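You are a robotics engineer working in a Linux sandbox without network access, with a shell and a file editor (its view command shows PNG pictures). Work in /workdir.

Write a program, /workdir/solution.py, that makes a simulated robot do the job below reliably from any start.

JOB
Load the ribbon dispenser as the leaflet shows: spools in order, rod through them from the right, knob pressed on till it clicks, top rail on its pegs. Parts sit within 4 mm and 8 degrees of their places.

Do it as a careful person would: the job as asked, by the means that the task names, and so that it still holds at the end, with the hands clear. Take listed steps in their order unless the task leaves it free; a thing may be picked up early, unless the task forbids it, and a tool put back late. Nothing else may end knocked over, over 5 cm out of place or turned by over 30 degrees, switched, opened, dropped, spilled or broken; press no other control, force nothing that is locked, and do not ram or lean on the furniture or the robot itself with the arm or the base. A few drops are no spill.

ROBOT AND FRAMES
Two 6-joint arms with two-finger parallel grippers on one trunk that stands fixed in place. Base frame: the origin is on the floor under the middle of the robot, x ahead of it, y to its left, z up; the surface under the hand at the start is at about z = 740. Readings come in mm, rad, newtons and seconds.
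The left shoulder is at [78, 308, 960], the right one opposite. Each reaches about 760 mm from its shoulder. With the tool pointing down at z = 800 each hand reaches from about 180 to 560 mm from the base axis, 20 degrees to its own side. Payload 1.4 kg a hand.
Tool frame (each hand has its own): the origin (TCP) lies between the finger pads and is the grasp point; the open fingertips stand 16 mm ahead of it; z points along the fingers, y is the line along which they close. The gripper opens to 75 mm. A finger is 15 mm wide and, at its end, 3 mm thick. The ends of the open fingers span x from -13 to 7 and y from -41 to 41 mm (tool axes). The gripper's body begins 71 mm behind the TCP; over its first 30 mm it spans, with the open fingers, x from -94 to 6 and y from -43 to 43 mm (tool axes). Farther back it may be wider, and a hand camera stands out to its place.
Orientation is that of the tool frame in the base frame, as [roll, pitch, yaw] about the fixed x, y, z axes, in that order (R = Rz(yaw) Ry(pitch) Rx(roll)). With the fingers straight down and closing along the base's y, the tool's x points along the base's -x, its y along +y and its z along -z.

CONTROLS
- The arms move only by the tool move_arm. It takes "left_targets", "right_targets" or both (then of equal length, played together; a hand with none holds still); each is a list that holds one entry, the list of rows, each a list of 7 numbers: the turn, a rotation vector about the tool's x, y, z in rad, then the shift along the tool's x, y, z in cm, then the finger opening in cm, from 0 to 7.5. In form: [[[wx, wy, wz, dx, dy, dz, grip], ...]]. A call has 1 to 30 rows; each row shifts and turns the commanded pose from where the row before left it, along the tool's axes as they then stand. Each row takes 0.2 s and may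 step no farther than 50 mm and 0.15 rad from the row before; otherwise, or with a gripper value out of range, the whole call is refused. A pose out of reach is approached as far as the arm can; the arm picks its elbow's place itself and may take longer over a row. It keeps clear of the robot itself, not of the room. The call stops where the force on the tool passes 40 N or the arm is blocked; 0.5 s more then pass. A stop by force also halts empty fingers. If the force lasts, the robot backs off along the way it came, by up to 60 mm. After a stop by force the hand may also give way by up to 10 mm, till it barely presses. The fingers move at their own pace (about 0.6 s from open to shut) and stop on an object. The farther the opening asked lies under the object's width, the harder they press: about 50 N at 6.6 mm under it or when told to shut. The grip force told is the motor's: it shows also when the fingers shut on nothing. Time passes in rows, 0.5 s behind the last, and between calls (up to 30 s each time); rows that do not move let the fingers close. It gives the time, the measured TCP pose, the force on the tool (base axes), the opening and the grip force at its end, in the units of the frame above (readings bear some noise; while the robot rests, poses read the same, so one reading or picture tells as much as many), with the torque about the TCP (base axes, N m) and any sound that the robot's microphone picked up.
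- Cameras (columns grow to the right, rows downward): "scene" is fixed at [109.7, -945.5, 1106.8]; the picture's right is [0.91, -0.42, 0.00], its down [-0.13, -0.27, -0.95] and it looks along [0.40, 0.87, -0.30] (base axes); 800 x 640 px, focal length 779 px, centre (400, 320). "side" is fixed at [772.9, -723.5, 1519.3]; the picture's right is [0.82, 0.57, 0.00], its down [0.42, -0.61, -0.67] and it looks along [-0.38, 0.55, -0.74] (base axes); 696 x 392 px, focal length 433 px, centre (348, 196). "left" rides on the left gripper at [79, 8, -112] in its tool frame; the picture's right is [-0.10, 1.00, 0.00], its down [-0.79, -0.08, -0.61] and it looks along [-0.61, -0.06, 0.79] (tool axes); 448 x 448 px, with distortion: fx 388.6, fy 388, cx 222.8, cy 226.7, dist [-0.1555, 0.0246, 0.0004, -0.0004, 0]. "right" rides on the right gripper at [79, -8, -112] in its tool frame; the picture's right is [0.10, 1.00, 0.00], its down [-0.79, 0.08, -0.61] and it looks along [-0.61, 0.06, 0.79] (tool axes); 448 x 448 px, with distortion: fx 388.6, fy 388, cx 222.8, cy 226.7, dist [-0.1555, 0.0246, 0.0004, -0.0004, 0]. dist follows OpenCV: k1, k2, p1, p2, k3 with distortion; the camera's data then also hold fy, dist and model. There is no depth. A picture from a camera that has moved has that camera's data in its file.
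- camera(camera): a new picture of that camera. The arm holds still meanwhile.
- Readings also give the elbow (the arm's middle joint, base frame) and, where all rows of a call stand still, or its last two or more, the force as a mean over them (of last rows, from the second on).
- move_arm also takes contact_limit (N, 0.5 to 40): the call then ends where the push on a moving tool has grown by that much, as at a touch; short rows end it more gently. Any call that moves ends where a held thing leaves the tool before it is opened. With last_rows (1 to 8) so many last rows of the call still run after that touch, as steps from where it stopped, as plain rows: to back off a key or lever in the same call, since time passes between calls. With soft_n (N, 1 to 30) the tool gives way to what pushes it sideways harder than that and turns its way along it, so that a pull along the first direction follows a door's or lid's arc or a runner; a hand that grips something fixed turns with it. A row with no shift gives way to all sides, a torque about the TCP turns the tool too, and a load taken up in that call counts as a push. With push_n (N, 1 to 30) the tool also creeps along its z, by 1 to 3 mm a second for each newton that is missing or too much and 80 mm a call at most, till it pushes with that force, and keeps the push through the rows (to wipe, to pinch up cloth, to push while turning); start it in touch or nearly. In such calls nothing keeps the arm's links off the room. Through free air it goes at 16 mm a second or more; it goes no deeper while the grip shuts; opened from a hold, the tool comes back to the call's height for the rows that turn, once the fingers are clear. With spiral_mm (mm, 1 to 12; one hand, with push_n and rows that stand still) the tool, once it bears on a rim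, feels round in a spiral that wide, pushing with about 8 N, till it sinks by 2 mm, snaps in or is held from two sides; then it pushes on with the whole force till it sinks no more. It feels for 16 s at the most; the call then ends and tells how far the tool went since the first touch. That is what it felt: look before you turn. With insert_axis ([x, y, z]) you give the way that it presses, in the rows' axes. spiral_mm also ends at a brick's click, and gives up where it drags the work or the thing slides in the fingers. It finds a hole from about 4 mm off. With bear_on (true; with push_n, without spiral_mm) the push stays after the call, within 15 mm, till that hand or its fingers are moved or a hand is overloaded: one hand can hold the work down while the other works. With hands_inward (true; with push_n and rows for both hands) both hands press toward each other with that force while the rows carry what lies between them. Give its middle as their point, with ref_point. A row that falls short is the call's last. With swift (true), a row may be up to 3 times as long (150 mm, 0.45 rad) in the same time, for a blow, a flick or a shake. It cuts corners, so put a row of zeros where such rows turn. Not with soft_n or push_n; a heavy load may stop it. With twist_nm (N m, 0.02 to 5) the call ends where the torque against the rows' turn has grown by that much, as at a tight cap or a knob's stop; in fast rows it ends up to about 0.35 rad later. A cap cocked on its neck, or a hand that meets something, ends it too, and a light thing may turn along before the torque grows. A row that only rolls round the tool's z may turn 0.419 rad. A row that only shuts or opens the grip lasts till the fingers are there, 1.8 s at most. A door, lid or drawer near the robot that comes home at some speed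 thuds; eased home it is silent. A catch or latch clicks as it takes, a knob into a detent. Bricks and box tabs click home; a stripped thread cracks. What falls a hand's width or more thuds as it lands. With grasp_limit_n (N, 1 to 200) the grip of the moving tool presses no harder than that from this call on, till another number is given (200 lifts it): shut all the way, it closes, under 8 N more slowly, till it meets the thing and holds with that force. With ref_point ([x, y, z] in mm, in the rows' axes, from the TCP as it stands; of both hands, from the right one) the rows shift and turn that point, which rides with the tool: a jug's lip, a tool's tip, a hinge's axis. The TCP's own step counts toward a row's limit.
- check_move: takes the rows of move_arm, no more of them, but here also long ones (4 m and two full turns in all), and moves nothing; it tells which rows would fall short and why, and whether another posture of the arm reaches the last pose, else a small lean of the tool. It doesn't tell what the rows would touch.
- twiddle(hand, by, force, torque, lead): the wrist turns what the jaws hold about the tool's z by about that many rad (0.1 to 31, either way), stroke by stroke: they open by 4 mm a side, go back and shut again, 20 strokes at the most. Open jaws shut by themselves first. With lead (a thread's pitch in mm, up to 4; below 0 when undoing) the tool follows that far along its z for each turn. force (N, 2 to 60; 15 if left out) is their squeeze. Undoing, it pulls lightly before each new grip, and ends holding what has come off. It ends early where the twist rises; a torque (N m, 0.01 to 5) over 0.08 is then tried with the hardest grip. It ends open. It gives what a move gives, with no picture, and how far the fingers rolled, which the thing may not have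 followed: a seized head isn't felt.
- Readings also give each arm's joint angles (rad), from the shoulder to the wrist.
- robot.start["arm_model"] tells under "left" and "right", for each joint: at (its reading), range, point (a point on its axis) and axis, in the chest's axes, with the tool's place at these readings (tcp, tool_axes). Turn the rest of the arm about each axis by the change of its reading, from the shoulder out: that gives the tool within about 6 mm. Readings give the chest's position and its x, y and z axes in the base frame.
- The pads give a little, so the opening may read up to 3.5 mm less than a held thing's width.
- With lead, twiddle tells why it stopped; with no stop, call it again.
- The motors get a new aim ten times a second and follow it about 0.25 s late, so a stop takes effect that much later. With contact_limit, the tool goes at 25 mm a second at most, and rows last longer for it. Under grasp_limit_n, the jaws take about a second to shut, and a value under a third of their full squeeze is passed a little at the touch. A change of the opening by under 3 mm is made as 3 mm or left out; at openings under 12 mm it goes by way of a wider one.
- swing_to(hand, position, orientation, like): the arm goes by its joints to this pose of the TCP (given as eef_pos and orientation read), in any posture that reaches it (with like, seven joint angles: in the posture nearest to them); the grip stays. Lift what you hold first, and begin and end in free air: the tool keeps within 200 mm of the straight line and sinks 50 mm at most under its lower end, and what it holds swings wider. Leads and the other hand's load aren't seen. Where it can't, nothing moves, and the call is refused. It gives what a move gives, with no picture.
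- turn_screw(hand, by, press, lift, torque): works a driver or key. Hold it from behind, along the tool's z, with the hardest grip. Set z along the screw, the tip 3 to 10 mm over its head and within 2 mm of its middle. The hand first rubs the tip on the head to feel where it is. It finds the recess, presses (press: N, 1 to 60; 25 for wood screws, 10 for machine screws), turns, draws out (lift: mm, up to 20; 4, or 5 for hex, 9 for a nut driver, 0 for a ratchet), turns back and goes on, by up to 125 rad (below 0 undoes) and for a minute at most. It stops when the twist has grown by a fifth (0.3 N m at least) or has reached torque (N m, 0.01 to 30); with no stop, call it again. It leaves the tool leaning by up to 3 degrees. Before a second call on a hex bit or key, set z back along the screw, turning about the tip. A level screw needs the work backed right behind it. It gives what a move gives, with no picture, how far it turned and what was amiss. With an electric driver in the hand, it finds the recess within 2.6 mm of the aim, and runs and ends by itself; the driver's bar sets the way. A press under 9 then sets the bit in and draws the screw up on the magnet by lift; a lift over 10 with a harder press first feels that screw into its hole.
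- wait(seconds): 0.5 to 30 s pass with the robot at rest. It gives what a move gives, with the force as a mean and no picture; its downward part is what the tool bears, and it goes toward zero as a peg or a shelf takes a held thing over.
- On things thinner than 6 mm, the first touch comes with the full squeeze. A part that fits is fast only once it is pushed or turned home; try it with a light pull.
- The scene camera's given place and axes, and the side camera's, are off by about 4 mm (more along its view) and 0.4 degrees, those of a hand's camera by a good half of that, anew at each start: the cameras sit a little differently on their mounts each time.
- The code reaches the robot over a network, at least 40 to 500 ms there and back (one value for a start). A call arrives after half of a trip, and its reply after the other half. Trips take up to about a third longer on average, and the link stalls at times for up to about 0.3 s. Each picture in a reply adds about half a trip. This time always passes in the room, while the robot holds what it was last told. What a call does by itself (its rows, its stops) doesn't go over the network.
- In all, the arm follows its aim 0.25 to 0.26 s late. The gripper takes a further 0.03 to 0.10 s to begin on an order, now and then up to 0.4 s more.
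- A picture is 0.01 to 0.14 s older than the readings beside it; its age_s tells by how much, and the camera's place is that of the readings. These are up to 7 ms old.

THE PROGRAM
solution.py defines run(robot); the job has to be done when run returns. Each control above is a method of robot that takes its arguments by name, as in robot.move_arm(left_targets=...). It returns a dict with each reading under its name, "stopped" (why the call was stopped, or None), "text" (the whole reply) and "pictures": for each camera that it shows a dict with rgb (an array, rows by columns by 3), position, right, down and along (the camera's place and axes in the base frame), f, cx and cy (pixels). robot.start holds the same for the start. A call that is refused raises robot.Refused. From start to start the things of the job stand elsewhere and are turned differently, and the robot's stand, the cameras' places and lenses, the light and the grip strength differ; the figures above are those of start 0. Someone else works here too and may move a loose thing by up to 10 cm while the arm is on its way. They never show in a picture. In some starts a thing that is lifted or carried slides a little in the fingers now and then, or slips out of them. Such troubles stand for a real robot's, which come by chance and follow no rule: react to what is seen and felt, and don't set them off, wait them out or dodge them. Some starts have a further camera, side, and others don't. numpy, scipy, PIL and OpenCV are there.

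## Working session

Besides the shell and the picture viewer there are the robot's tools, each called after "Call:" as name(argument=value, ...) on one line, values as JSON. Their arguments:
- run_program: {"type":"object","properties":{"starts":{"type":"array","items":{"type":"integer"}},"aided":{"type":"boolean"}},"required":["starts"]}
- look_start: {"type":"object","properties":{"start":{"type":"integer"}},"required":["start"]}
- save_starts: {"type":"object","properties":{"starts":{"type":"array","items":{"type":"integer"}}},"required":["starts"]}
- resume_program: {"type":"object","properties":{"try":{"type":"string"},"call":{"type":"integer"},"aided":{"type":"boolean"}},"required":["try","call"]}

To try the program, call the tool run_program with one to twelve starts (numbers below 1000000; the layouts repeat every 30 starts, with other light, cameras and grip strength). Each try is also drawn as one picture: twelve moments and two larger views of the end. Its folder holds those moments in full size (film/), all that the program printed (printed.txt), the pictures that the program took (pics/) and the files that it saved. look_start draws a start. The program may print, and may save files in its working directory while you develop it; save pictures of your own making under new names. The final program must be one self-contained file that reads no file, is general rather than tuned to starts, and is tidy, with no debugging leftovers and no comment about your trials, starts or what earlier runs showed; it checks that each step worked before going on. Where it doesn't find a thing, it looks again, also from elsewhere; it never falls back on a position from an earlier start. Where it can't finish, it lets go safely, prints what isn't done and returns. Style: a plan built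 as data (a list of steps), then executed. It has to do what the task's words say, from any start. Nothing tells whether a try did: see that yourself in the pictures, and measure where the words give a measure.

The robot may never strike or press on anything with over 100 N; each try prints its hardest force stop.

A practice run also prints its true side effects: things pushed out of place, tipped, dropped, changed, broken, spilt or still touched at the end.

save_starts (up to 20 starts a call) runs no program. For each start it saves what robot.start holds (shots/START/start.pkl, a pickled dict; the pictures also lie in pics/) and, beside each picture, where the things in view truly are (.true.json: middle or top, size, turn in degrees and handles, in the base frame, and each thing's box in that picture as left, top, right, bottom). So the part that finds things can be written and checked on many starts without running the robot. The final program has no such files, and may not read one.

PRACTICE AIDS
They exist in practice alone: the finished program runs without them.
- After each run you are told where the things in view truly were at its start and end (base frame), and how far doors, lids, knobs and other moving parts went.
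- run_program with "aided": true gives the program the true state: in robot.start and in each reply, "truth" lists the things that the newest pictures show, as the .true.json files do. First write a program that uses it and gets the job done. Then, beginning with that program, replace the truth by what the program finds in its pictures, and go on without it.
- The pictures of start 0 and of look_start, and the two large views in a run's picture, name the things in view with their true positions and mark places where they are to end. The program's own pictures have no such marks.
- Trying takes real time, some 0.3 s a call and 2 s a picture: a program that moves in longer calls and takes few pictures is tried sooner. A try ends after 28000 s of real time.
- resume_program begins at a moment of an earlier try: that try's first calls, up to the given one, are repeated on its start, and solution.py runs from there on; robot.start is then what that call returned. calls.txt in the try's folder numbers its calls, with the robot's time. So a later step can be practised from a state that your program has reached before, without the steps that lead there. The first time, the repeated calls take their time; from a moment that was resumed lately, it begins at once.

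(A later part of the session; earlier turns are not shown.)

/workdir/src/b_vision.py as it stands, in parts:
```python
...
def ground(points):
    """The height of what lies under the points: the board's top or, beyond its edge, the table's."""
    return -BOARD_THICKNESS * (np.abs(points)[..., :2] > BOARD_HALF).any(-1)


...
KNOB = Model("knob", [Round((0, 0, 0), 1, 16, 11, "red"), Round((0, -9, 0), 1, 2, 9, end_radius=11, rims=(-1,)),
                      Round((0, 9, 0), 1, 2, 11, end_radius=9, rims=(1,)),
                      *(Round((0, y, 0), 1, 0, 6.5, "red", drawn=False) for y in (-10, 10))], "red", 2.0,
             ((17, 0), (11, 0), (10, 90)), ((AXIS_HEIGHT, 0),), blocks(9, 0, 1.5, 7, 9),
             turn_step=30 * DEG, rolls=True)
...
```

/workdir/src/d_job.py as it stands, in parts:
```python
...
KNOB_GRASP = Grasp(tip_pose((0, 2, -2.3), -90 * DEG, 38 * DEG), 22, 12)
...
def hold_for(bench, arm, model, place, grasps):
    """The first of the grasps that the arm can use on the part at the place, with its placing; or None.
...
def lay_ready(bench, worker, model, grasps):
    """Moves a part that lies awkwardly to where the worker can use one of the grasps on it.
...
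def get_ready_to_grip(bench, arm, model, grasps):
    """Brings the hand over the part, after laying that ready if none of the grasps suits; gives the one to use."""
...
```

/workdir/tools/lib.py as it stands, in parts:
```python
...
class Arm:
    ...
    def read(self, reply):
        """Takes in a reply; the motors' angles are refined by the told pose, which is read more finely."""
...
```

```bash
cd /workdir && cat src/d_job.py | sed -n 1,420p
```

```text
# -------------------------------------------------------------------------------------------- the bench

ORDER = ("red", "black", "pink", "green", "white", "blue")
SPOOLS = {colour: spool_model(colour) for colour in (*ORDER, "yellow")}
LOAD = [SPOOLS[colour] for colour in ORDER]
PARTS = (DISPENSER, ROD, RAIL, *SPOOLS.values(), KNOB)

# Where the parts belong in the dispenser: how far to the left of its middle, and how high.
SEATS = {**{spool: ((2.5 - slot) * SLOT_PITCH, AXIS_HEIGHT) for slot, spool in enumerate(LOAD)},
         ROD: (ROD_MIDDLE, AXIS_HEIGHT), KNOB: (ROD_MIDDLE + KNOB_ON_ROD, AXIS_HEIGHT), RAIL: (0, RAIL_HEIGHT)}

# For each slot: the side (1 is left) to which the spool's foot is tipped, how far from that side it comes down
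# above the end plates and below their tops, by how many degrees it is tipped, and how far above its seat it is let go.
SPOOL_ENTRIES = ((1, 7, 7, 5, 1), *[(1, 4, 4, 6, 1)] * 4, (-1, 7, 1.2, 3, 4))

# Rounds of looks over the board: the spot for the left hand (the right one mirrors it) and the ways to look.
LOOKOUTS = (((-70, 320, (90, 0, -90)), (70, 300, (0,)), (50, 190, (90, 45)), (0, 45, (90,))),
            ((-100, 210, (45, 0)), (0, 340, (0, 45)), (100, 110, (45, 0)), (-90, 90, (90, 45))))

# Looks of the left hand at the table beside and behind the board, where a part that fell may have rolled to.
TABLE_LOOKOUTS = ((-50, 480, (90,)), (-50, 560, (90,)), (170, 540, (90, 45)), (250, 330, (0, 45)))


def merit_needed(T):
    """Beyond the board much else can look like a part, most of all the table's front edge."""
    return 0.35 if T[0, 3] < -BOARD_HALF[0] else 0.18 if ground(T[:2, 3]) else 0.0


class Bench:
    """The two arms, the fixed camera and where the parts were last seen."""

    def __init__(self, robot):
        self.robot, self.arms = robot, []
        self.places, self.homes, self.fitted, self.misses = {}, {}, set(), []

    def scene(self):
        view = View(self.robot.camera(camera="scene")["pictures"]["scene"])
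        view.T = self.scene_pose
        view.mask_balls(np.vstack([arm.links() for arm in self.arms]), 55)
        view.balance()
        return view

    def others(self, *models):
        """All parts but these, as (shapes, pose) pairs."""
        places = {**self.places, **{arm.held: arm.T @ arm.in_hand for arm in self.arms if arm.held}}
        return [(other.shapes, T) for other, T in places.items() if other not in models]

    def obstacles(self, *models):
        """All parts but these, and the holders that they were laid out in."""
        return self.others(*models) + [(model.holder, flat_pose(*T[:2, 3], 0, yaw_of(T)))
                                       for model, T in self.homes.items()]

    def riders(self):
        """The parts that the dispenser carries."""
        local = {model: apply(inverse(self.places[DISPENSER]), T[:3, 3]) for model, T in self.places.items()}
        return [model for model, (x, y, z) in local.items() if abs(x) < 35 and abs(y) < 210 and z > 32]

    def set_place(self, model, T):
        if model is DISPENSER and model in self.places:
            for part in self.riders():
                self.places[part] = T @ inverse(self.places[model]) @ self.places[part]
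        self.places[model] = T

    def note(self, model, fit):
        """Keeps a sure fit as the part's place, the way round that it was; tells whether it was sure."""
        if fit.sure:
            axis = fit.T[:3, 1]
            if model.turn_span == np.pi and axis @ self.places.get(model, np.eye(4))[:3, 1] < 0:
                axis = -axis
            yaw, pitch = np.arctan2(-axis[0], axis[1]), pitch_of(axis)
            if abs(pitch) > 80 * DEG:
                yaw, pitch = 0, np.sign(pitch) * np.pi / 2
            self.set_place(model, flat_pose(*fit.T[:3, 3], yaw, pitch if abs(pitch) > DEG else 0))
        return fit.sure

    def measure(self, model, views, place=None):
        """Fits the part near the place, by default its last one; where it can rest there, as resting."""
        T = self.places[model] if place is None else place
        out_of_holder = bool(model.holder) and distance(T, self.homes.get(model, T)) > 10
        rests = np.add((*model.rests[out_of_holder:], *model.perches[:1]), (ground(T[:2, 3]), 0))
        height, slope = min(rests, key=lambda rest: abs(rest[0] - T[2, 3]) + abs(rest[1] - 90 * abs(T[2, 1])))
        pitch = np.copysign(np.pi / 2, T[2, 1]) if slope == 90 else slope * DEG
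        if abs(T[2, 3] - height) < 4.5 and abs(pitch_of(T[:3, 1]) - pitch) < 4 * DEG:
            fit = measure(model, views, flat_pose(*T[:2, 3], height, yaw_of(T), pitch), LEVEL, self.others(model))
        else:
            fit = measure(model, views, T, ASKEW, self.others(model))
        taken = [seat(self, *SEATS[spool]) for spool in LOAD if spool in self.fitted - {model}]
        fit.merit *= not (model in LOAD and any(distance(fit.T, other) < 19 for other in taken))
        return replace(fit, as_expected=place is None and distance(T, fit.T, 50) < 3)

    def seek(self, model, views, middle=(0, 0), half=BOARD_HALF + 30):
        """Looks for the part at its last place, within half of middle and on the dispenser; tells if it is found."""
        last = self.measure(model, views) if model in self.places else Fit(np.eye(4), 0.0, 0)
        if last.sure and last.support > 0.62:
            return self.note(model, last)
        rests = [(height + ground(middle), pitch) for height, pitch in model.rests]
        fits = [find(model, views, rests, np.array(middle), half, self.others(model))]
        if DISPENSER in self.places and model in self.homes:
            fits.append(find(model, views, model.perches, self.places[DISPENSER][:2, 3], (70, 220), self.others(model)))
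        fits = [self.measure(model, views, fit.T) for fit in fits if fit.sure and fit.merit > merit_needed(fit.T)]
        return self.note(model, max([last, *fits], key=lambda fit: fit.merit * fit.support * (1 + 0.3 * (fit is last))))

    def follow(self, model, views):
        """Measures the part at or near its last place; gives how far it lies from there."""
        before = self.places[model]
        if not self.seek(model, views, before[:2, 3], (110, 110)):
            raise Trouble(f"the {model.name} isn't where it was seen")
        return distance(before, self.places[model], 50)

    def survey(self):
        """Looks over the whole board with both hands and the fixed camera for all loose parts."""
        views, missing = [], [model for model in PARTS if model not in self.fitted]
        for lookouts in LOOKOUTS:
            for x, y, yaws in lookouts:
                go_near({arm: sight(arm, (x, y * arm.side, 0), 300, -arm.side * np.array(yaws)) for arm in self.arms})
                views += [arm.look() for arm in self.arms]
            for index, arm in enumerate(self.arms):
                arm.count_cells(views[index::2])
            fixed = self.scene()
            missing = [model for model in missing if not self.seek(model, [*views, fixed])]
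            self.homes = {**self.places, **self.homes}
            if not missing:
                return
        for model in missing:
            if model is not SPOOLS["yellow"]:
                self.seek_on_table(model)

    def seek_on_table(self, model):
        views = []
        for x, y, yaws in TABLE_LOOKOUTS:
            with suppress(Trouble):
                go_near({self.left: sight(self.left, (x, y, 0), 400, yaws)})
                views.append(self.left.look())
        if not self.seek(model, views, (90, 460), (235, 230)):
            raise Trouble(f"can't find the {model.name}")
        self.homes.setdefault(model, self.places[model])

    def park(self, *arms):
        """Takes the hands up and aside; on the left, where the wall is, no farther than the board reaches."""
        left_end = apply(self.board, BOARD_HALF[1] * Y)[1]
        spots = {arm: inverse(self.board) @ hand_pose((290, min(420 * arm.side, left_end), 930), 0) for arm in arms}
        go_near({arm: T for arm, T in spots.items() if distance(arm.T, T) > 30})

    def other(self, arm):
        return self.right if arm is self.left else self.left


# --------------------------------------------------------------------------------- taking and letting go

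@dataclass(eq=False)
class Grasp:
    """The hand's pose in a part's frame, the part's width there and the force that it takes.

    placing turns the part's frame into one that is the same to the part, but handier.
    """
    T: np.ndarray
    width: float
    force: float
    placing: np.ndarray = field(default_factory=pose)

    @property
    def opening(self):
        return min(self.width + 28 + 2 * abs(inverse(self.T)[1, 3]), OPEN)

    @property
    def hand(self):
        return self.placing @ self.T


def rolled(degrees):
    """A turn of a round part about its axis that leans the hand on it toward the robot."""
    return pose(R=turn(-Y * degrees * DEG))


def all_round(diameter, length, depth):
    """Grasps on a round part: across it at all slants, reaching so deep past its middle, and on its two ends."""
    across = [Grasp(hand_pose((0, 0, 0), yaw * DEG, tilt * DEG) @ pose((-0.4, 0, depth - 16)), diameter, 18)
              for tilt in (0, 25, -25, -45, 50) for yaw in (-90, 90)]
    return across + [Grasp(tip_pose((0, 0, -depth), yaw * DEG), length, 18) for yaw in (0, 180)]


SPOOL_GRASPS = [Grasp(tip_pose((0, y, z), -90 * DEG, tilt * DEG), 50, 30)
                for y, z, tilt in ((3, -12, 0), *[(-1.5, -12, 26)] * 4, (1, -6, 32))]
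ROD_GRASP = Grasp(tip_pose((0, -100.5, -8), -90 * DEG), 21.4, 60)
KNOB_GRASP = Grasp(tip_pose((0, 2, -2.3), -90 * DEG, 38 * DEG), 22, 12)
RAIL_GRASPS = [Grasp(tip_pose((0, 0, z), 90 * DEG), 28, 40) for z in (-7.5, -3)]
DISPENSER_GRASPS = [Grasp(flat_pose(0, 0, 0, yaw * DEG) @ tip_pose((-2, 0, z), 0, tilt * DEG), width, 30)
                    for yaw, z, width in ((0, 22, 57), (180, 22, 57), (90, 19, 60), (-90, 19, 60))
                    for tilt in (0, 15, 30)]
SPARE_GRASPS = {
    **{spool: all_round(50, 22, 6) for spool in SPOOLS.values()},
    KNOB: all_round(22, 20, 4),
    ROD: [Grasp(tip_pose((0, y, z), yaw * DEG, tilt * DEG), width, 60) for tilt in (0, 25) for yaw in (-90, 90)
          for y, z, width in ((-99, -6, 21.4), (-35, -3.5, 8), (15, -2.5, 8))],
    RAIL: [Grasp(tip_pose((0, y, z), 90 * DEG, tilt * DEG), 28, 60)
           for y in (0, -35, 35, -70, 70) for z, tilt in ((-3, 0), (-1, 25))],
}
# A rail that lies close to the robot's stand is swept toward a hand that leans away from there.
SPARE_GRASPS[RAIL] += [Grasp(pose(k * 19 * X) @ rolled(-k * lean) @ tip_pose((0, 0, z), 90 * DEG), 28, 60)
                       for lean, z in ((4, -7), (7, -5), (10, -3), (0, -3), (4, -0.5)) for k in (1, -1)]


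def placings(model, T):
    """The turns that are the same to the part at T, beginning with those that leave the hand upright.

    Beyond the board the hand may have to lean far over, to reach out or to keep off the wall.
    """
    steep = (-30, 39, -39, 48, -48) if ground(T[:2, 3]) else ()
    rolls = range(0, 360, 20) if abs(T[2, 1]) > 0.9 else (0, 8, 15, 18, -8, 22, -15, 30, *steep)
    for roll in rolls if model.rolls else (0,):
        for flip in (0, np.pi) if model.two_way else (0,):
            yield rolled(roll) @ pose(R=turn(Z * flip))


def is_free(hand, opening, obstacles):
    """Whether a hand can come down to this pose clear of the board, the obstacles and the wall.

    It keeps high over what stands behind the board and to its right, unless the part has rolled past that.
    """
    points, spot = apply(hand, hand_points(opening)), hand[:2, 3]
    beyond = ((points[:, :2] * (1, -1) > BOARD_HALF + 45) & (spot * (1, -1) < BOARD_HALF + 45)).any(1)
    return (hand[2, 2] < -0.6 and points[:, 1].max() < max(WALL, spot[1] + 25)
            and (points[:, 2] > np.where(beyond, 75, ground(points) + 0.2)).all()
            and not hidden(points, hand[:3, 3] + 5000 * Z, obstacles).any())


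def hold_for(bench, arm, model, place, grasps):
    """The first of the grasps that the arm can use on the part at the place, with its placing; or None.

    A hand keeps away from the end of the board where the other one waits.  A stretched arm is a poor guide
    to its hand, so a placing that leaves the elbow bent comes first.
    """
    obstacles = bench.obstacles(model)
    for grasp in grasps if arm.side * place[1, 3] > -160 else ():
        hands = [(placing, place @ placing @ grasp.T) for placing in placings(model, place)]
        free = [(placing, hand) for placing, hand in hands
                if all(is_free(hand, opening, obstacles) for opening in (grasp.opening, grasp.width))]
        for bend in (EASY_BEND, 0.4, 0):
            for placing, hand in free:
                if arm.reaches(hand, shifted(hand, 40 * Z), bend=bend):
                    return replace(grasp, placing=placing)
    return None


def hole_shows(view, face):
    """Whether the end of the knob that lies at the origin of the pose face has a dark hole in its middle."""
    ring = KNOB.shapes[0].ring(spread(0, 2 * np.pi, 0.4))
    middle, rim = (np.median(view.pick(view.rgb[..., 0], view.project(apply(face, radius * ring))[0]))
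                   for radius in (1.5, 7))
    return middle < 0.7 * rim


def orient_knob(bench, view):
    """Turns the knob's place round where the picture shows that its hole is at the other end."""
    T = bench.places[KNOB]
    facing = unit(apply(inverse(T), view.eye))[1]
    if abs(facing) > 0.3 and hole_shows(view, T @ pose(np.sign(facing) * 10 * Y)) != (facing < 0):
        bench.places[KNOB] = flat_pose(*T[:3, 3], yaw_of(T) + np.pi * (abs(T[2, 1]) < 1), -pitch_of(T[:3, 1]))


def in_sight_of(bench, model):
    """What to measure for the part's place: the dispenser, once the part sits in it."""
    return DISPENSER if model in bench.fitted else model


def look_closely(bench, arm, model, grasps):
    """Hovers over the part till its place is confirmed; gives the first grasp that can be used there, or None.

    The grasp is given for the part as it lies, rolled or turned round as needed.
    """
    for _ in range(4):
        before = bench.places[model]
        if not (grasp := hold_for(bench, arm, model, before, grasps)):
            return None
        hand = before @ grasp.hand
        arm.go(arm.above(hand @ pose(-40 * Z), hand[2, 3] + 65))
        bench.follow(in_sight_of(bench, model), [view := arm.look()])
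        if model is KNOB:
            orient_knob(bench, view)
        if distance(before, bench.places[model], 50) < 6 and abs(gap(before, bench.places[model])[2]) < 2.5:
            return grasp
    raise Trouble(f"the {model.name} doesn't stay in one place")


def grip(bench, arm, model, grasp):
    """From above the part, goes down and grips it."""
    arm.grip, seen = grasp.opening, in_sight_of(bench, model)
    arm.ease(shifted(bench.places[model] @ grasp.hand, 10 * Z), step=7)
    arm.check_arrival()
    for _ in range(3):
        arm.settle(bench.places[model] @ grasp.hand)
        if arm.sees_its_tips() and (fit := bench.measure(seen, [arm.look()])).points >= 35:
            if not bench.note(seen, fit):
                raise Trouble(f"the {model.name} doesn't show between the fingers")
        if distance(arm.T, bench.places[model] @ grasp.hand) < 3:
            break
    else:
        raise Trouble(f"the fingers don't get round the {model.name}")
    arm.in_hand = inverse(arm.T) @ bench.places[model] @ grasp.placing
    arm.in_hand[1, 3] = 0
    arm.set_grip(0, grasp_limit_n=grasp.force)
    if not grasp.width - 5 < arm.opening < grasp.width + 2:
        raise Trouble(f"the fingers closed to {arm.opening:.0f} mm on the {model.name}, not to {grasp.width:.0f}")
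    arm.held, arm.grasp = model, grasp
    if model is ROD and ROD not in bench.fitted:
        draw_rod_clear(bench, arm)


def rod_hand(bench, arm, tip, across=0.0, up=0.0):
    """The hand's pose that has the held rod on the dispenser's axis, with its tip so far to the left."""
    return seat(bench, tip - ROD_TIP) @ pose((across, 0, up)) @ inverse(arm.in_hand)


def draw_rod_clear(bench, arm):
    """A rod that sticks in the dispenser can't be lifted; it is levelled and drawn out."""
    x, y, z = in_dispenser(bench, arm, ROD_TIP)
    if y > -PLATE_OUTSIDE - 3 and norm([x, z - AXIS_HEIGHT]) < 20:
        arm.way_out = rod_hand(bench, arm, ROD_OUTSIDE)
        arm.ease(rod_hand(bench, arm, y), step=3)
        arm.move(arm.way_out, step=8)
        arm.way_out = None


def still_held(arm):
    return arm.held is not None and arm.opening > arm.grasp.width - 6


def check_hold(bench, arm, views):
    """Measures anew how the held part sits in the hand, where it may have slid or swung."""
    if not still_held(arm):
        raise Trouble(f"the {arm.held.name} has left the fingers")
    best = Fit(np.eye(4), 0.0, 0, -1.0)
    for drop, swing in ((0, 0), (2, 0), (6, 0), (11, 0), *((3, k * angle) for angle in (9, 20, 35) for k in (1, -1))):
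        guess = shifted(arm.T @ pose(R=turn(Y * swing * DEG)) @ arm.in_hand, -drop * Z)
        fit = measure(arm.held, views, guess, [3, 0.5, 3, 0.02, 0.06, 0.02], bench.others(arm.held),
                      axes=arm.T[:3, :3], reach=16 if drop else 8)
        if fit.sure and fit.support > max(1.2 * best.support, 0.62 * bool(swing)):
            best = fit
        if best.support > 0.66:
            break
    if not best.sure:
        raise Trouble(f"the {arm.held.name} doesn't show in the hand")
    arm.in_hand = inverse(arm.T) @ best.T


def let_go(bench, arm, away=45 * Z):
    """Opens the fingers, no wider than needed, and draws the hand away."""
    if arm.held in bench.fitted:
        bench.places[arm.held] = seat(bench, *SEATS[arm.held])
    elif arm.held:
        bench.set_place(arm.held, arm.T @ arm.in_hand)
        bench.note(arm.held, Fit(bench.places[arm.held], 1.0, 100, 1.0))
    arm.held = arm.way_out = None
    if arm.opening > 3:
        arm.set_grip(min(arm.opening + 16, OPEN))
    arm.move(arm.above(shifted(arm.T, away * (1, 1, 0)), arm.T[2, 3] + away[2]), step=12)
    arm.grip = OPEN


def spare_places(bench, model):
    """Where the part can be laid down: in its holder, or else on a free spot of the board."""
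    home, points = bench.homes[model], points_on([(model.shapes, np.eye(4))])
    if cKDTree(points_on(bench.others(model))).query(apply(home, points))[0].min() > 8:
        yield home
    clutter = cKDTree(points_on(bench.obstacles(model)))
    spots = sorted(np.mgrid[-90:91:45, -270:271:45].reshape(2, -1).T, key=lambda spot: norm(spot - home[:2, 3]))
    for x, y in spots:
        for yaw in (0, 45, -45, 135, -135):
            T = flat_pose(x, y, 0.5 - points[:, 2].min(), yaw * DEG)
            there = apply(T, points)
            if (np.abs(there[:, :2]) < BOARD_HALF - 15).all() and clutter.query(there)[0].min() > 20:
                yield T


def landing_for(bench, arm, model, place, grasp):
    """How the part, held at the grasp, can be set down at the place: level, a little tipped, or from just above."""
    tips = ((2.5, 15), (2.5, -15)) if model.rolls and model is not ROD else ()
    for rise, pitch in ((0, 0), *tips, (3.5, 0), (7, 0)):
        there = place @ flat_pose(0, 0, rise, 0, pitch * DEG)
        if usable := hold_for(bench, arm, model, there, [grasp]):
            return there @ usable.hand
    return None


def put_down(bench, arm, hand):
    arm.go(shifted(hand, 15 * Z))
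    arm.ease(shifted(hand, Z), step=3)
    let_go(bench, arm)


def lay_ready(bench, worker, model, grasps):
    """Moves a part that lies awkwardly to where the worker can use one of the grasps on it.

    A way of picking it up that has missed is left out while there are others.
    """
    picks = [(arm, grasp) for arm in (worker, bench.other(worker)) for grasp in SPARE_GRASPS[model]
             if hold_for(bench, arm, model, bench.places[model], [grasp])]
    goals = (place for place in spare_places(bench, model) if picks and hold_for(bench, worker, model, place, grasps))
    picks = [pick for pick in picks if pick not in bench.misses] or picks
    for place, (arm, grasp) in ((place, pick) for place in goals for pick in picks):
        if (hand := landing_for(bench, arm, model, place, grasp)) is not None:
            bench.park(bench.other(arm))
            bench.misses.append((arm, grasp))
            before = bench.places[model]
            if (grasp := look_closely(bench, arm, model, [grasp])) and before[:3, 1] @ bench.places[model][:3, 1] > 0:
                grip(bench, arm, model, grasp)
            bench.misses.pop()
            if arm.held:
                put_down(bench, arm, hand)
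            return bench.park(*[arm] * (arm is not worker))
    bench.misses.clear()
    raise Trouble(f"no hand can get hold of the {model.name} where it lies")


def get_ready_to_grip(bench, arm, model, grasps):
    """Brings the hand over the part, after laying that ready if none of the grasps suits; gives the one to use."""
    for _ in range(4):
        if grasp := look_closely(bench, arm, model, grasps):
```

```bash
cd /workdir && cat src/d_job.py | sed -n 420,900p
```

```text
        if grasp := look_closely(bench, arm, model, grasps):
            return grasp
        if bench.other(arm).held:
            raise Trouble(f"the {model.name} lies awkwardly")
        lay_ready(bench, arm, model, grasps)
    raise Trouble(f"the {model.name} doesn't come to lie right")


def take(bench, arm, model, grasps):
    grip(bench, arm, model, get_ready_to_grip(bench, arm, model, grasps))


def free_hands(bench):
    """Backs the hands out of their work; a part that isn't fitted is laid down again."""
    for arm in bench.arms:
        arm.read(bench.robot.wait(seconds=0.5))
        if not still_held(arm):
            arm.held = None
        if arm.held not in (None, *bench.fitted) and arm.way_out is not None:
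            way_out, arm.way_out = arm.way_out, None
            arm.move(way_out, step=8)
        if arm.held is DISPENSER:
            D = arm.T @ arm.in_hand
            arm.ease(flat_pose(*D[:2, 3], 0, yaw_of(D)) @ inverse(arm.in_hand), step=3)
        if arm.held in (None, DISPENSER, *bench.fitted):
            let_go(bench, arm)
    for arm in (bench.right, bench.left):
        if model := arm.held:
            bench.park(bench.other(arm))
            with suppress(Trouble):
                check_hold(bench, arm, [arm.look(), bench.scene()])
            grasp = Grasp(inverse(arm.in_hand), arm.grasp.width, arm.grasp.force)
            hands = (landing_for(bench, arm, model, place, grasp) for place in spare_places(bench, model))
            hand = next((hand for hand in hands if hand is not None), None)
            if hand is None:
                raise Trouble(f"there is no place to lay the {model.name} down")
            put_down(bench, arm, hand)
    bench.park(*bench.arms)


# ------------------------------------------------------------------------------------ getting ready

def find_bearings(bench):
    """Finds the board in the fixed camera's picture and sets both arms up to work in its frame."""
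    view = View(bench.robot.camera(camera="scene")["pictures"]["scene"])
    told, board = view.T, find_board(view)
    if board is None:
        raise Trouble("the board doesn't show")
    view.T = inverse(board) @ told
    doubt = carried(view.eye) @ np.diag(np.square([8, 8, 4, 0.01, 0.01, 0.02])) @ carried(view.eye).T
    pose_from_grid(view, doubt + np.diag(np.square([4, 4, 4, 0.005, 0.005, 0.005])))
    board, bench.scene_pose = told @ inverse(view.T), view.T
    bench.board = flat_pose(*board[:2, 3], BOARD_TOP, yaw_of(board))
    bench.left, bench.right = bench.arms = [Arm(bench.robot, name, bench.board) for name in ("left", "right")]


def over_slot(slot, aside, rise, tipped=False):
    """A spool's pose in the dispenser's frame with its foot so far beside and above its seat."""
    side, _, _, tip, _ = SPOOL_ENTRIES[slot]
    foot = (0, SEATS[LOAD[slot]][0] + side * aside, AXIS_HEIGHT - SPOOL_RADIUS + rise)
    return pose(foot, turn(X * side * tip * DEG * tipped)) @ pose(SPOOL_RADIUS * Z)


def slot_range(slot):
    """The poses between which a spool moves on its way into the slot."""
    return [over_slot(slot, 0, 0), over_slot(slot, -2, 20, True), over_slot(slot, -SPOOL_ENTRIES[slot][1], 65)]


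def workable(bench, D, spare=0.0):
    """Whether both hands can do all their work on a dispenser at D, with so many mm to spare."""
    def within(arm, T, grasp):
        hands = [shifted(D @ T @ grasp.T, spare * way) for way in ((X - Y, Y - X) if spare else (X,))]
        return (arm.reaches(*hands, bend=0.3 + 0.04 * spare)
                and all(is_free(hand, grasp.opening, clutter) for hand in hands))

    left, right, clutter = bench.left, bench.right, bench.obstacles(DISPENSER, *bench.riders())
    near = apply(inverse(D), points_on(clutter))
    beside = np.linalg.norm(np.maximum(np.abs(near[:, :2]) - (40, 95), 0), axis=1) < 20 + spare
    in_line = (np.abs(near[:, 0]) < 25) & (np.abs(near[:, 1] + 110) < 240) & (near[:, 2] > 26)
    return (-8 < yaw_of(D) / DEG < 13 and not (beside | in_line).any()
            and all(within(right, pose((0, y, AXIS_HEIGHT)), ROD_GRASP) for y in (10, -225))
            and all(within(left, T @ rolled(8), SPOOL_GRASPS[slot]) for slot in (4, 5, 0) for T in slot_range(slot))
            and within(left, pose((0, 110, AXIS_HEIGHT)), KNOB_GRASP)
            and all(within(right, pose(z * Z), RAIL_GRASPS[0]) for z in (RAIL_HEIGHT, 105)))


def work_place(bench):
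    """The handiest place for the dispenser; turned a little to the left where the right wrist needs that."""
    handy = apply(inverse(bench.board), (370, -90, BOARD_TOP))
    spots = sorted(np.mgrid[-100:41:15, -45:76:15].reshape(2, -1).T, key=lambda spot: norm(spot - handy[:2]))
    for spare, yaw in ((7, 0), (7, 8), (3, 0), (3, 8), (0, 0), (0, 8)):
        for spot in spots:
            if workable(bench, T := flat_pose(*spot, 0, yaw * DEG), spare):
                return T
    raise Trouble("there is no place for the dispenser that both hands reach")


def label_shows(view, D):
    """Whether the side of the dispenser that faces the camera has the red lettering in its middle."""
    spots = np.mgrid[40:41, -55:56, 3:11].reshape(3, -1).T * (np.sign(apply(inverse(D), view.eye)[0]), 1, 1)
    uv, ok = view.project(apply(D, spots))
    if ok.mean() < 0.8:
        raise Trouble("the dispenser's side is out of view")
    redness, aside = np.log(view.pick(view.rgb, uv) + 10) @ REDNESS[:, 0], np.abs(spots[:, 1])
    return redness[ok & (aside < 17)].mean() - np.median(redness[ok & (aside > 22)]) > 0.07


def look_at_dispenser(bench):
    """Measures the dispenser in a view of one of its long sides, and gives that view.

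    While it is empty, the lettering tells which side is its front.
    """
    arm = bench.right
    bench.park(bench.left)
    for _ in range(3):
        D = bench.places[DISPENSER]
        yaw = wrapped(yaw_of(D) - 0.4, np.pi) + 0.4
        go_near({arm: sight(arm, apply(D, 15 * Z), 260, (yaw / DEG, wrapped(yaw + np.pi) / DEG))})
        if bench.follow(DISPENSER, [view := arm.look()]) < 15:
            D = bench.places[DISPENSER]
            if not bench.riders() and label_shows(view, D) != (apply(inverse(D), view.eye)[0] < 0):
                bench.set_place(DISPENSER, D @ flat_pose(0, 0, 0, np.pi))
            return view
    raise Trouble("the dispenser doesn't stay in one place")


def carry_plan(bench, D, goal):
    """A hand, a grasp, and the dispenser's way to the goal or as far round toward it as the wrist turns."""
    clutter, plans = cKDTree(points_on(bench.obstacles(DISPENSER, *bench.riders()))[:, :2]), []
    middles = sorted(np.mgrid[-60:61:20, -40:61:20].reshape(2, -1).T,
                     key=lambda spot: norm(spot - goal[:2, 3]) - 8 * min(clutter.query(spot)[0], 130))
    for arm in (bench.right, bench.left):
        grasps = [grasp for grasp in DISPENSER_GRASPS if hold_for(bench, arm, DISPENSER, D, [grasp])]
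        for grasp, middle, sense in ((g, m, s) for g in grasps for m in middles[:2] for s in (1, -1)):
            whole, way = sense * (sense * (yaw_of(goal) - yaw_of(D)) % (2 * np.pi)), [D]
            for yaw in yaw_of(D) + np.linspace(0, whole, int(abs(whole) / 0.25) + 2):
                if not arm.reaches(flat_pose(*middle, 16, yaw) @ grasp.T):
                    break
                way.append(flat_pose(*middle, 0, yaw))
            else:
                way += [goal] * arm.reaches(goal @ grasp.T, goal @ pose(60 * Z) @ grasp.T)
            cost = 10 * abs(gap(way[-1], goal)[5]) + (way[-1] is not goal) + 0.01 * len(way)
            plans.append((cost + 15 * (grasp.width > 58) + 0.1 * grasp.T[2, 2], arm, grasp, way))
        if plans:
            return min(plans, key=lambda plan: plan[0])[1:]
    raise Trouble("the dispenser is out of reach")


def set_up_dispenser(bench):
    """Turns and moves the dispenser till its front faces the robot at a place where both hands can work."""
    for _ in range(5):
        look_at_dispenser(bench)
        D = bench.places[DISPENSER]
        if workable(bench, D) or distance(D, goal := work_place(bench), 100) < 5:
            return bench.park(bench.right)
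        arm, grasp, way = carry_plan(bench, D, goal)
        bench.park(bench.other(arm))
        if look_closely(bench, arm, DISPENSER, [grasp]) and distance(D, bench.places[DISPENSER], 50) < 15:
            grip(bench, arm, DISPENSER, grasp)
            arm.move(shifted(arm.T, 18 * Z), step=8)
            arm.move(*(shifted(T, 18 * Z) @ grasp.T for T in way[1:]), step=30)
            arm.move(way[-1] @ grasp.T, step=4)
            let_go(bench, arm)
    raise Trouble("the dispenser doesn't get to face the robot")


# ---------------------------------------------------------------------------------------- the loading

# Sideways and upward shifts, in mm, for further tries at a hole.
NUDGES = ((0, 0), (0, 1.5), (1.5, 0), (0, -1.5), (-1.5, 0))

# The way of a tipped spool's foot into its slot: how far beside its seat, and how far above.
SPOOL_DIP = ((1.8, 16.5), (1.8, 11.5), (-2.2, 10), (-1, 6))


def seat(bench, y, z=AXIS_HEIGHT):
    return bench.places[DISPENSER] @ pose((0, y, z))


def in_dispenser(bench, arm, y=0.0):
    """Where the point of the held part that lies so far along its axis is, in the dispenser's frame."""
    return apply(inverse(bench.places[DISPENSER]) @ arm.T @ arm.in_hand, y * Y)


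def track_dispenser(bench, views, within=12):
    """Measures the dispenser anew, where the views hold enough of it."""
    if bench.measure(DISPENSER, views).points >= 50 and (moved := bench.follow(DISPENSER, views)) > within:
        raise Trouble(f"the dispenser has moved by {moved:.0f} mm")


def is_seated(bench, model, within=3.0):
    """Whether the part was last seen at its seat, to that many mm and to 5 degrees."""
    T, place = bench.places[model], seat(bench, *SEATS[model])
    straight = abs(T[:3, 1] @ place[:3, 1]) if model.two_way else T[:3, 1] @ place[:3, 1]
    return distance(T, place) < within and straight > np.cos(5 * DEG)


def sits(bench, model, views, within):
    """Whether the views show the part at its seat; by that it counts as fitted or not."""
    place = seat(bench, *SEATS[model])
    freedom = ASKEW if model is RAIL else SEATED
    fit = measure(model, views, place, freedom, bench.others(model), axes=place[:3, :3])
    bench.fitted.discard(model)
    if bench.note(model, fit) and is_seated(bench, model, within):
        bench.fitted.add(model)
    return model in bench.fitted


def confirm(bench, model, views, within=3.3):
    if not sits(bench, model, views, within):
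        raise Trouble(f"the {model.name} doesn't sit in its place")


def ribbon_shows(view, spool, place):
    """Whether the view has the spool's colour all over where its ribbon would be at the place."""
    points, normals = (np.vstack(part) for part in zip(*replace(spool.shapes[0], length=15).surface(2.5)))
    points, normals = apply(place, points), normals @ place[:3, :3].T
    uv, ok = view.project(points)
    ok &= (unit(view.eye - points) * normals).sum(1) > 0.3
    return ok.sum() > 60 and view.pick(view.likeness(spool.colour), uv[ok]).mean() > 0.65


def look_into_slots(bench, spools):
    """Looks from the front, where all slots show well, which of the spools sit in theirs."""
    view = look_at_dispenser(bench)
    for spool in spools:
        place = seat(bench, *SEATS[spool])
        if not sits(bench, spool, [view], 4.5) and ribbon_shows(view, spool, place):
            bench.places[spool] = place
            bench.fitted.add(spool)


def clear_up_spools(bench):
    """Looks at the spools that may or may not sit in their slots."""
    doubtful = [spool for spool in LOAD
                if spool not in bench.fitted and distance(bench.places[spool], seat(bench, *SEATS[spool])) < 12]
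    if doubtful:
        look_into_slots(bench, doubtful)


def load_spool(bench, slot):
    """Lowers the spool tipped, so that one flange dips into the slot first and leads it in along the divider."""
    arm, spool = bench.left, LOAD[slot]
    _, wide, close, _, drop = SPOOL_ENTRIES[slot]

    def hand(*place):
        return bench.places[DISPENSER] @ over_slot(slot, *place) @ lean @ inverse(arm.in_hand)

    def rise():
        return in_dispenser(bench, arm)[2] - AXIS_HEIGHT

    clear_up_spools(bench)
    if spool in bench.fitted:
        return
    bench.park(bench.right)
    take(bench, arm, spool, [SPOOL_GRASPS[slot]])
    for lean in map(rolled, (0, 8, -8, 15)):
        range_of_hand = [bench.places[DISPENSER] @ T @ lean @ inverse(arm.in_hand) for T in slot_range(slot)]
        if arm.reaches(*range_of_hand, bend=EASY_BEND):
            break
    arm.go(hand(-wide, 65))
    arm.way_out = arm.T
    for nudge in (0, 1.5, -1.5):
        check_hold(bench, arm, [view := arm.look()])
        track_dispenser(bench, [view])
        if not is_free(hand(0, drop + 2), arm.opening + 8, bench.others(spool)):
            raise Trouble(f"the {spool.name} has swung round in the fingers")
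        arm.settle(hand(-wide, 63))
        arm.ease(hand(-wide, 54), hand(-close, 52), hand(-close, 30), step=5)
        if rise() < 38:
            arm.settle(hand(-1.5, 20, True))
            arm.ease(*(hand(aside + nudge, height, True) for aside, height in SPOOL_DIP), step=1.2)
        if rise() < 10:
            break
        arm.ease(hand(-close, max(rise(), 22)), hand(-close, 65), hand(-wide, 65), step=6)
    else:
        raise Trouble(f"the {spool.name} doesn't go down into its slot")
    arm.ease(hand(0, drop), step=4)
    let_go(bench, arm, np.array([0, -2 if slot == 0 else 0, 45]))
    track_dispenser(bench, [view := arm.look()])
    sits(bench, spool, [view], 4.5)
    clear_up_spools(bench)
    if spool not in bench.fitted:
        raise Trouble(f"the {spool.name} doesn't sit in its place")


def check_spools(bench):
    """Sees to it that all spools sit in their slots before the rod locks them in."""
    for slot in range(len(LOAD)):
        load_spool(bench, slot)
    look_into_slots(bench, LOAD)
    if amiss := [spool.name for spool in LOAD if spool not in bench.fitted]:
        raise Trouble("not in place: " + ", ".join(amiss))


def watch(bench, y, reach, yaws):
    """Brings the left hand to where its camera sees the dispenser's axis at y."""
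    go_near({bench.left: sight(bench.left, seat(bench, y)[:3, 3], reach, yaws)})


def watch_left_end(bench):
    watch(bench, 95, 230, (-45, -60, -30, -90))


def prepare_knob(bench):
    """Sees to it that the left hand can take the knob while the right one is busy with the rod."""
    if not hold_for(bench, bench.left, KNOB, bench.places[KNOB], [KNOB_GRASP]):
        get_ready_to_grip(bench, bench.left, KNOB, [KNOB_GRASP])


def insert_rod(bench):
    """Pushes the rod home while the left hand's camera watches; the right hand keeps hold of its head."""
    arm, watcher = bench.right, bench.left
    hand = partial(rod_hand, bench, arm)

    def tip():
        return in_dispenser(bench, arm, ROD_TIP)

    bench.park(watcher)
    take(bench, arm, ROD, [ROD_GRASP])
    if ROD not in bench.fitted:
        arm.go(arm.above(hand(ROD_OUTSIDE), 110))
        watch(bench, -110, 270, (-30, -45, -15, -60))
        track_dispenser(bench, [watcher.look()])
        arm.move(hand(ROD_OUTSIDE), step=15)
        for _ in range(3):
            arm.settle(hand(ROD_OUTSIDE))
            before, views = tip(), [arm.look(), watcher.look(), bench.scene()]
            check_hold(bench, arm, views)
            track_dispenser(bench, views[:2])
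            if norm(tip() - before) < 10:
                break
        arm.settle(hand(ROD_OUTSIDE + 19))
    arm.way_out = hand(ROD_OUTSIDE)
    watch_left_end(bench)
    for depth in [y for y in (-70, -20, 30, 68, 92) if y > tip()[1]] + [ROD_TIP + ROD_MIDDLE]:
        for nudge in NUDGES:
            arm.ease(hand(depth, *nudge), step=4)
            if tip()[1] < depth - 3:
                arm.ease(hand(depth + 9, *nudge), hand(depth, *nudge), step=2)
            track_dispenser(bench, [watcher.look()], 60)
            if tip()[1] > depth - 4:
                break
            arm.ease(hand(tip()[1] - 12), step=4)
            if depth < 50:
                check_hold(bench, arm, [arm.look(), watcher.look(), bench.scene()])
        else:
            raise Trouble("the rod doesn't go through")
    if not still_held(arm):
        raise Trouble("the rod has left the fingers")
    bench.places[ROD] = seat(bench, *SEATS[ROD])
    bench.fitted.add(ROD)


def squeeze_together(bench):
    """Presses the hands toward each other along the rod, ever harder, till a click is heard; tells if it was."""
    knob, last = seat(bench, *SEATS[KNOB]), 0
    bench.left.sounds = []
    for force in (6, 12, 18, 23, 27, 31, 0):
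        clicked = any(word in sound for sound in bench.left.sounds for word in ("snap", "click"))
        force *= not clicked
        play({arm: arm.strained(knob[:3, 3], -arm.side * last * knob[:3, 1], -arm.side * force * knob[:3, 1],
                                3 * DEG * (arm is bench.left and force > 10)) for arm in bench.arms})
        if not force:
            return clicked
        last = force


def press_knob(bench):
    """The left hand presses the knob on the rod's tip while the right hand backs the rod's head."""
    arm, holder = bench.left, bench.right

    def hand(face, across=0.0, up=0.0):
        return seat(bench, face + 10) @ pose((across, 0, up)) @ inverse(arm.in_hand)

    if KNOB in bench.fitted:
        return
    if holder.held is not ROD:
        prepare_knob(bench)
        insert_rod(bench)
    take(bench, arm, KNOB, [KNOB_GRASP])
    arm.move(shifted(arm.T, 20 * Z), step=8)
    arm.set_grip(0, grasp_limit_n=60)
    arm.go(hand(135, up=40), 85 if in_dispenser(bench, arm)[1] > 120 else SAFE_HEIGHT)
    check_hold(bench, arm, [view := arm.look()])
    track_dispenser(bench, [view])
    arm.way_out = hand(125)
    arm.move(hand(125), step=10)
    for nudge in NUDGES:
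        arm.settle(hand(115))
        check_hold(bench, arm, [view := arm.look()])
        track_dispenser(bench, [view])
        arm.settle(hand(112, *nudge))
        arm.ease(hand(95, *nudge), step=2)
        if over_tip := in_dispenser(bench, holder, ROD_TIP)[1] - in_dispenser(bench, arm, -10)[1] > 6:
            break
    if not (over_tip and squeeze_together(bench)):
        bench.fitted.discard(ROD)
        raise Trouble("the knob doesn't click onto the rod")
    bench.fitted.add(KNOB)
    let_go(bench, arm, np.array([0, 20, 45]))
    let_go(bench, holder, np.array([0, -30, 55]))


def fit_rail(bench):
    arm = bench.right

    def hand(height, along=0.0, across=0.0):
        return seat(bench, along, height) @ pose(across * X) @ inverse(arm.in_hand)

    def ends():
        return np.array([in_dispenser(bench, arm, y) for y in (-PEG_PLACE, PEG_PLACE)])

    def look():
        views = [arm.look(), bench.scene()]
        check_hold(bench, arm, views)
        track_dispenser(bench, views[:1])

    if is_seated(bench, RAIL, 2):
        return bench.fitted.add(RAIL)
    bench.park(bench.left)
    take(bench, arm, RAIL, RAIL_GRASPS)
    arm.go(hand(108))
    look()
    for nudge in NUDGES:
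        arm.settle(hand(97))
        look()
        arm.settle(hand(94, *nudge), within=0.7)
        arm.ease(hand(84, *nudge), step=1.0)
        look()
        if ends()[:, 2].max() < 88.5:
            break
    else:
        raise Trouble("the rail stays on top of a peg")
    arm.ease(hand(RAIL_HEIGHT - 2), step=1.0)
    let_go(bench, arm)
    track_dispenser(bench, [view := arm.look()])
    confirm(bench, RAIL, [view, bench.scene()], 2.5)


def centre_rod(bench):
    """Pressing the knob on leaves the rod at the right end of its play; the shut fingers nudge it to its place."""
    arm, further = bench.right, 0.0

    def hand(middle):
        return seat(bench, middle) @ tip_pose((0, -ROD_TIP - 5.9, -5), -90 * DEG)

    def shortfall():
        track_dispenser(bench, [view := bench.left.look()])
        confirm(bench, KNOB, [view], 6)
        return -apply(inverse(seat(bench, *SEATS[KNOB])), bench.places[KNOB][:3, 3])[1]

    watch_left_end(bench)
    if shortfall() < 0.9:
        return
    arm.grip = 6.0
    arm.go(hand(-20), 95)
    arm.settle(hand(-12))
    arm.look()
    for _ in range(4):
        arm.ease(hand(ROD_MIDDLE + further), step=1.0)
        if (short := shortfall()) < 0.9:
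            arm.move(hand(-20), arm.above(hand(-30), 100), step=12)
            arm.grip = OPEN
            return
        further += min(short, 2.5)
    raise Trouble("the rod doesn't slide to its place")


def inspect(bench):
    """Looks at the loaded dispenser from both ends, and takes the hands away."""
    views = []
    for arm in bench.arms:
        bench.park(bench.other(arm))
        go_near({arm: sight(arm, seat(bench, 70 * arm.side)[:3, 3], 260, -arm.side * np.array([45, 60, 30, 90]))})
        views.append(arm.look())
    bench.park(*bench.arms)
    track_dispenser(bench, views, 200)
    for model in (KNOB, RAIL):
        confirm(bench, model, views)
```

```bash
cd /workdir && cat src/e_plan.py; cat tools/dev.sh tools/build.sh; ls runs | tail -30
```

```text
# --------------------------------------------------------------------------------------------- the plan

@dataclass
class Step:
    name: str
    action: object
    arguments: tuple = ()
    on_dispenser: bool = True
    tries: int = 5


PLAN = [
    Step("find the board", find_bearings, on_dispenser=False),
    Step("find the parts", Bench.survey, on_dispenser=False, tries=2),
    Step("turn the dispenser to face the robot", set_up_dispenser, on_dispenser=False),
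    *(Step(f"load the {colour} spool", load_spool, (slot,)) for slot, colour in enumerate(ORDER)),
    Step("lay the knob ready", prepare_knob),
    Step("check the spools", check_spools),
    Step("push the rod through", insert_rod),
    Step("press the knob on", press_knob),
    Step("centre the rod", centre_rod),
    Step("put the rail on its pegs", fit_rail),
    Step("check the whole", inspect, tries=2),
]


def recover(bench, step):
    """Frees the hands and takes stock, so that the step can begin afresh."""
    if bench.homes:
        free_hands(bench)
        if step.on_dispenser:
            with suppress(Trouble):
                clear_up_spools(bench)
        bench.survey()
    if step.on_dispenser and not workable(bench, bench.places[DISPENSER]):
        set_up_dispenser(bench)


def attempt(bench, step):
    for count in range(step.tries):
        try:
            if count:
                recover(bench, step)
            step.action(bench, *step.arguments)
            return True
        except (Trouble, ValueError) as trouble:
            print(f"{step.name}: {trouble}")
    return False


def stand_down(bench):
    """Lays down what the hands hold and takes them away."""
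    for _ in range(3):
        try:
            return bench.arms and free_hands(bench)
        except (Trouble, ValueError) as trouble:
            print(f"freeing the hands: {trouble}")


def carry_out(bench, steps):
    for index, step in enumerate(steps):
        if not attempt(bench, step):
            stand_down(bench)
            print("Not done:", "; ".join(step.name for step in steps[index:]))
            return


def run(robot):
    carry_out(Bench(robot), PLAN)
#!/bin/bash
# dev.sh [RUN STEP] [extra.py]: debug build, optionally resuming at a checkpoint
cd /workdir; : > tmp/resume.py
if [ -d "runs/$1" ] && [ -n "$1" ]; then python3 - "$1" "$2" <<'PY'
import sys,base64,zlib
r,k=sys.argv[1:];n=int(open(f'runs/{r}/c{k}.txt').read())
open('tmp/resume.py','w').write('RESUME=(%s,%d,%r)\n'%(k,n,base64.b64encode(zlib.compress(open(f'runs/{r}/c{k}.pkl','rb').read()))))
print('resume',r,'call',n)
PY
shift; shift; fi
tools/build.sh src/z_debug.py tmp/resume.py "$@"
#!/bin/bash
# usage: build.sh [extra files]  -> /workdir/solution.py and /workdir/tools/lib.py
cd /workdir; cat src/[a-e]_*.py > tools/lib.py; cat tools/lib.py "$@" > solution.py; python3 -m py_compile solution.py
039_start4042
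039_start4043
039_start4044
039_start4046
039_start4048
039_start4049
040_start5010
040_start5011
040_start5013
040_start5014
040_start5017
040_start5020
040_start5024
040_start5026
040_start5028
040_start5032
040_start5036
040_start5039
041_start6000
041_start6002
041_start6005
041_start6007
041_start6009
041_start6010
041_start6013
041_start6014
041_start6016
041_start6021
041_start6023
041_start6029
```

```bash
cd /workdir && python3 - <<'E'
p='src/d_job.py'
s=open(p).read()
a='''    if not hold_for(bench, bench.left, KNOB, bench.places[KNOB], [KNOB_GRASP]):
        get_ready_to_grip(bench, bench.left, KNOB, [KNOB_GRASP])
'''
b='''    if ground(bench.places[KNOB][:2, 3]):
        lay_ready(bench, bench.left, KNOB, [KNOB_GRASP])
    if not hold_for(bench, bench.left, KNOB, bench.places[KNOB], [KNOB_GRASP]):
        get_ready_to_grip(bench, bench.left, KNOB, [KNOB_GRASP])
'''
assert s.count(a)==1
open(p,'w').write(s.replace(a,b))
E
tools/build.sh; cat tools/fake_knob.py | head -60; cat tools/fake_table.py | head -70
```

```text
"""fake_knob.py layouts...: the knob ends reversed in its holder"""
import fake,lib
from fake import *
for n in map(int,sys.argv[1:]):
    T=Fake(n).world[KNOB]@flat_pose(0,0,0,np.pi);said=[];lib.print=lambda *a:said.append(' '.join(a)[-48:])
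    trial(n,(KNOB,T));print('     ',*dict.fromkeys(said[1:-1]),sep=' | ') if len(said)>1 else 0
"""fake_table.py seed count: mock runs in which a spool or the knob ends on the table beyond the board"""
import fake,lib
from fake import *
rng=np.random.default_rng(int(sys.argv[1]))
for it in range(int(sys.argv[2])):
    n=int(rng.integers(30));m=[KNOB,SPOOLS[ORDER[rng.integers(6)]]][it%2];zone=(0,0,1,2)[it//2%4];h,p=m.rests[1 if rng.random()<.8 else 2];r=11 if m is KNOB else 25
    x,y,yaw={0:(rng.uniform(-170,200),670-r-rng.uniform(4,40),np.pi/2+rng.normal()*.4),1:(rng.uniform(-170,200),rng.uniform(420,600),rng.uniform(0,3.14)),2:(rng.uniform(200,330),rng.uniform(260,450),rng.normal()*.5)}[zone]
    T=flat_pose(x,y,h-6,yaw+np.pi*rng.integers(2),p*DEG)
    print(zone,m.name,T[:3,3].round(),'yaw %.0f pitch %d'%(yaw_of(T)/DEG,p),end=' :: ')
    said=[];lib.print=lambda *a:said.append(' '.join(a)[-48:])
    trial(n,(m,T));print('     ',*dict.fromkeys(said[1:-1]),sep=' | ') if len(said)>1 else 0
```

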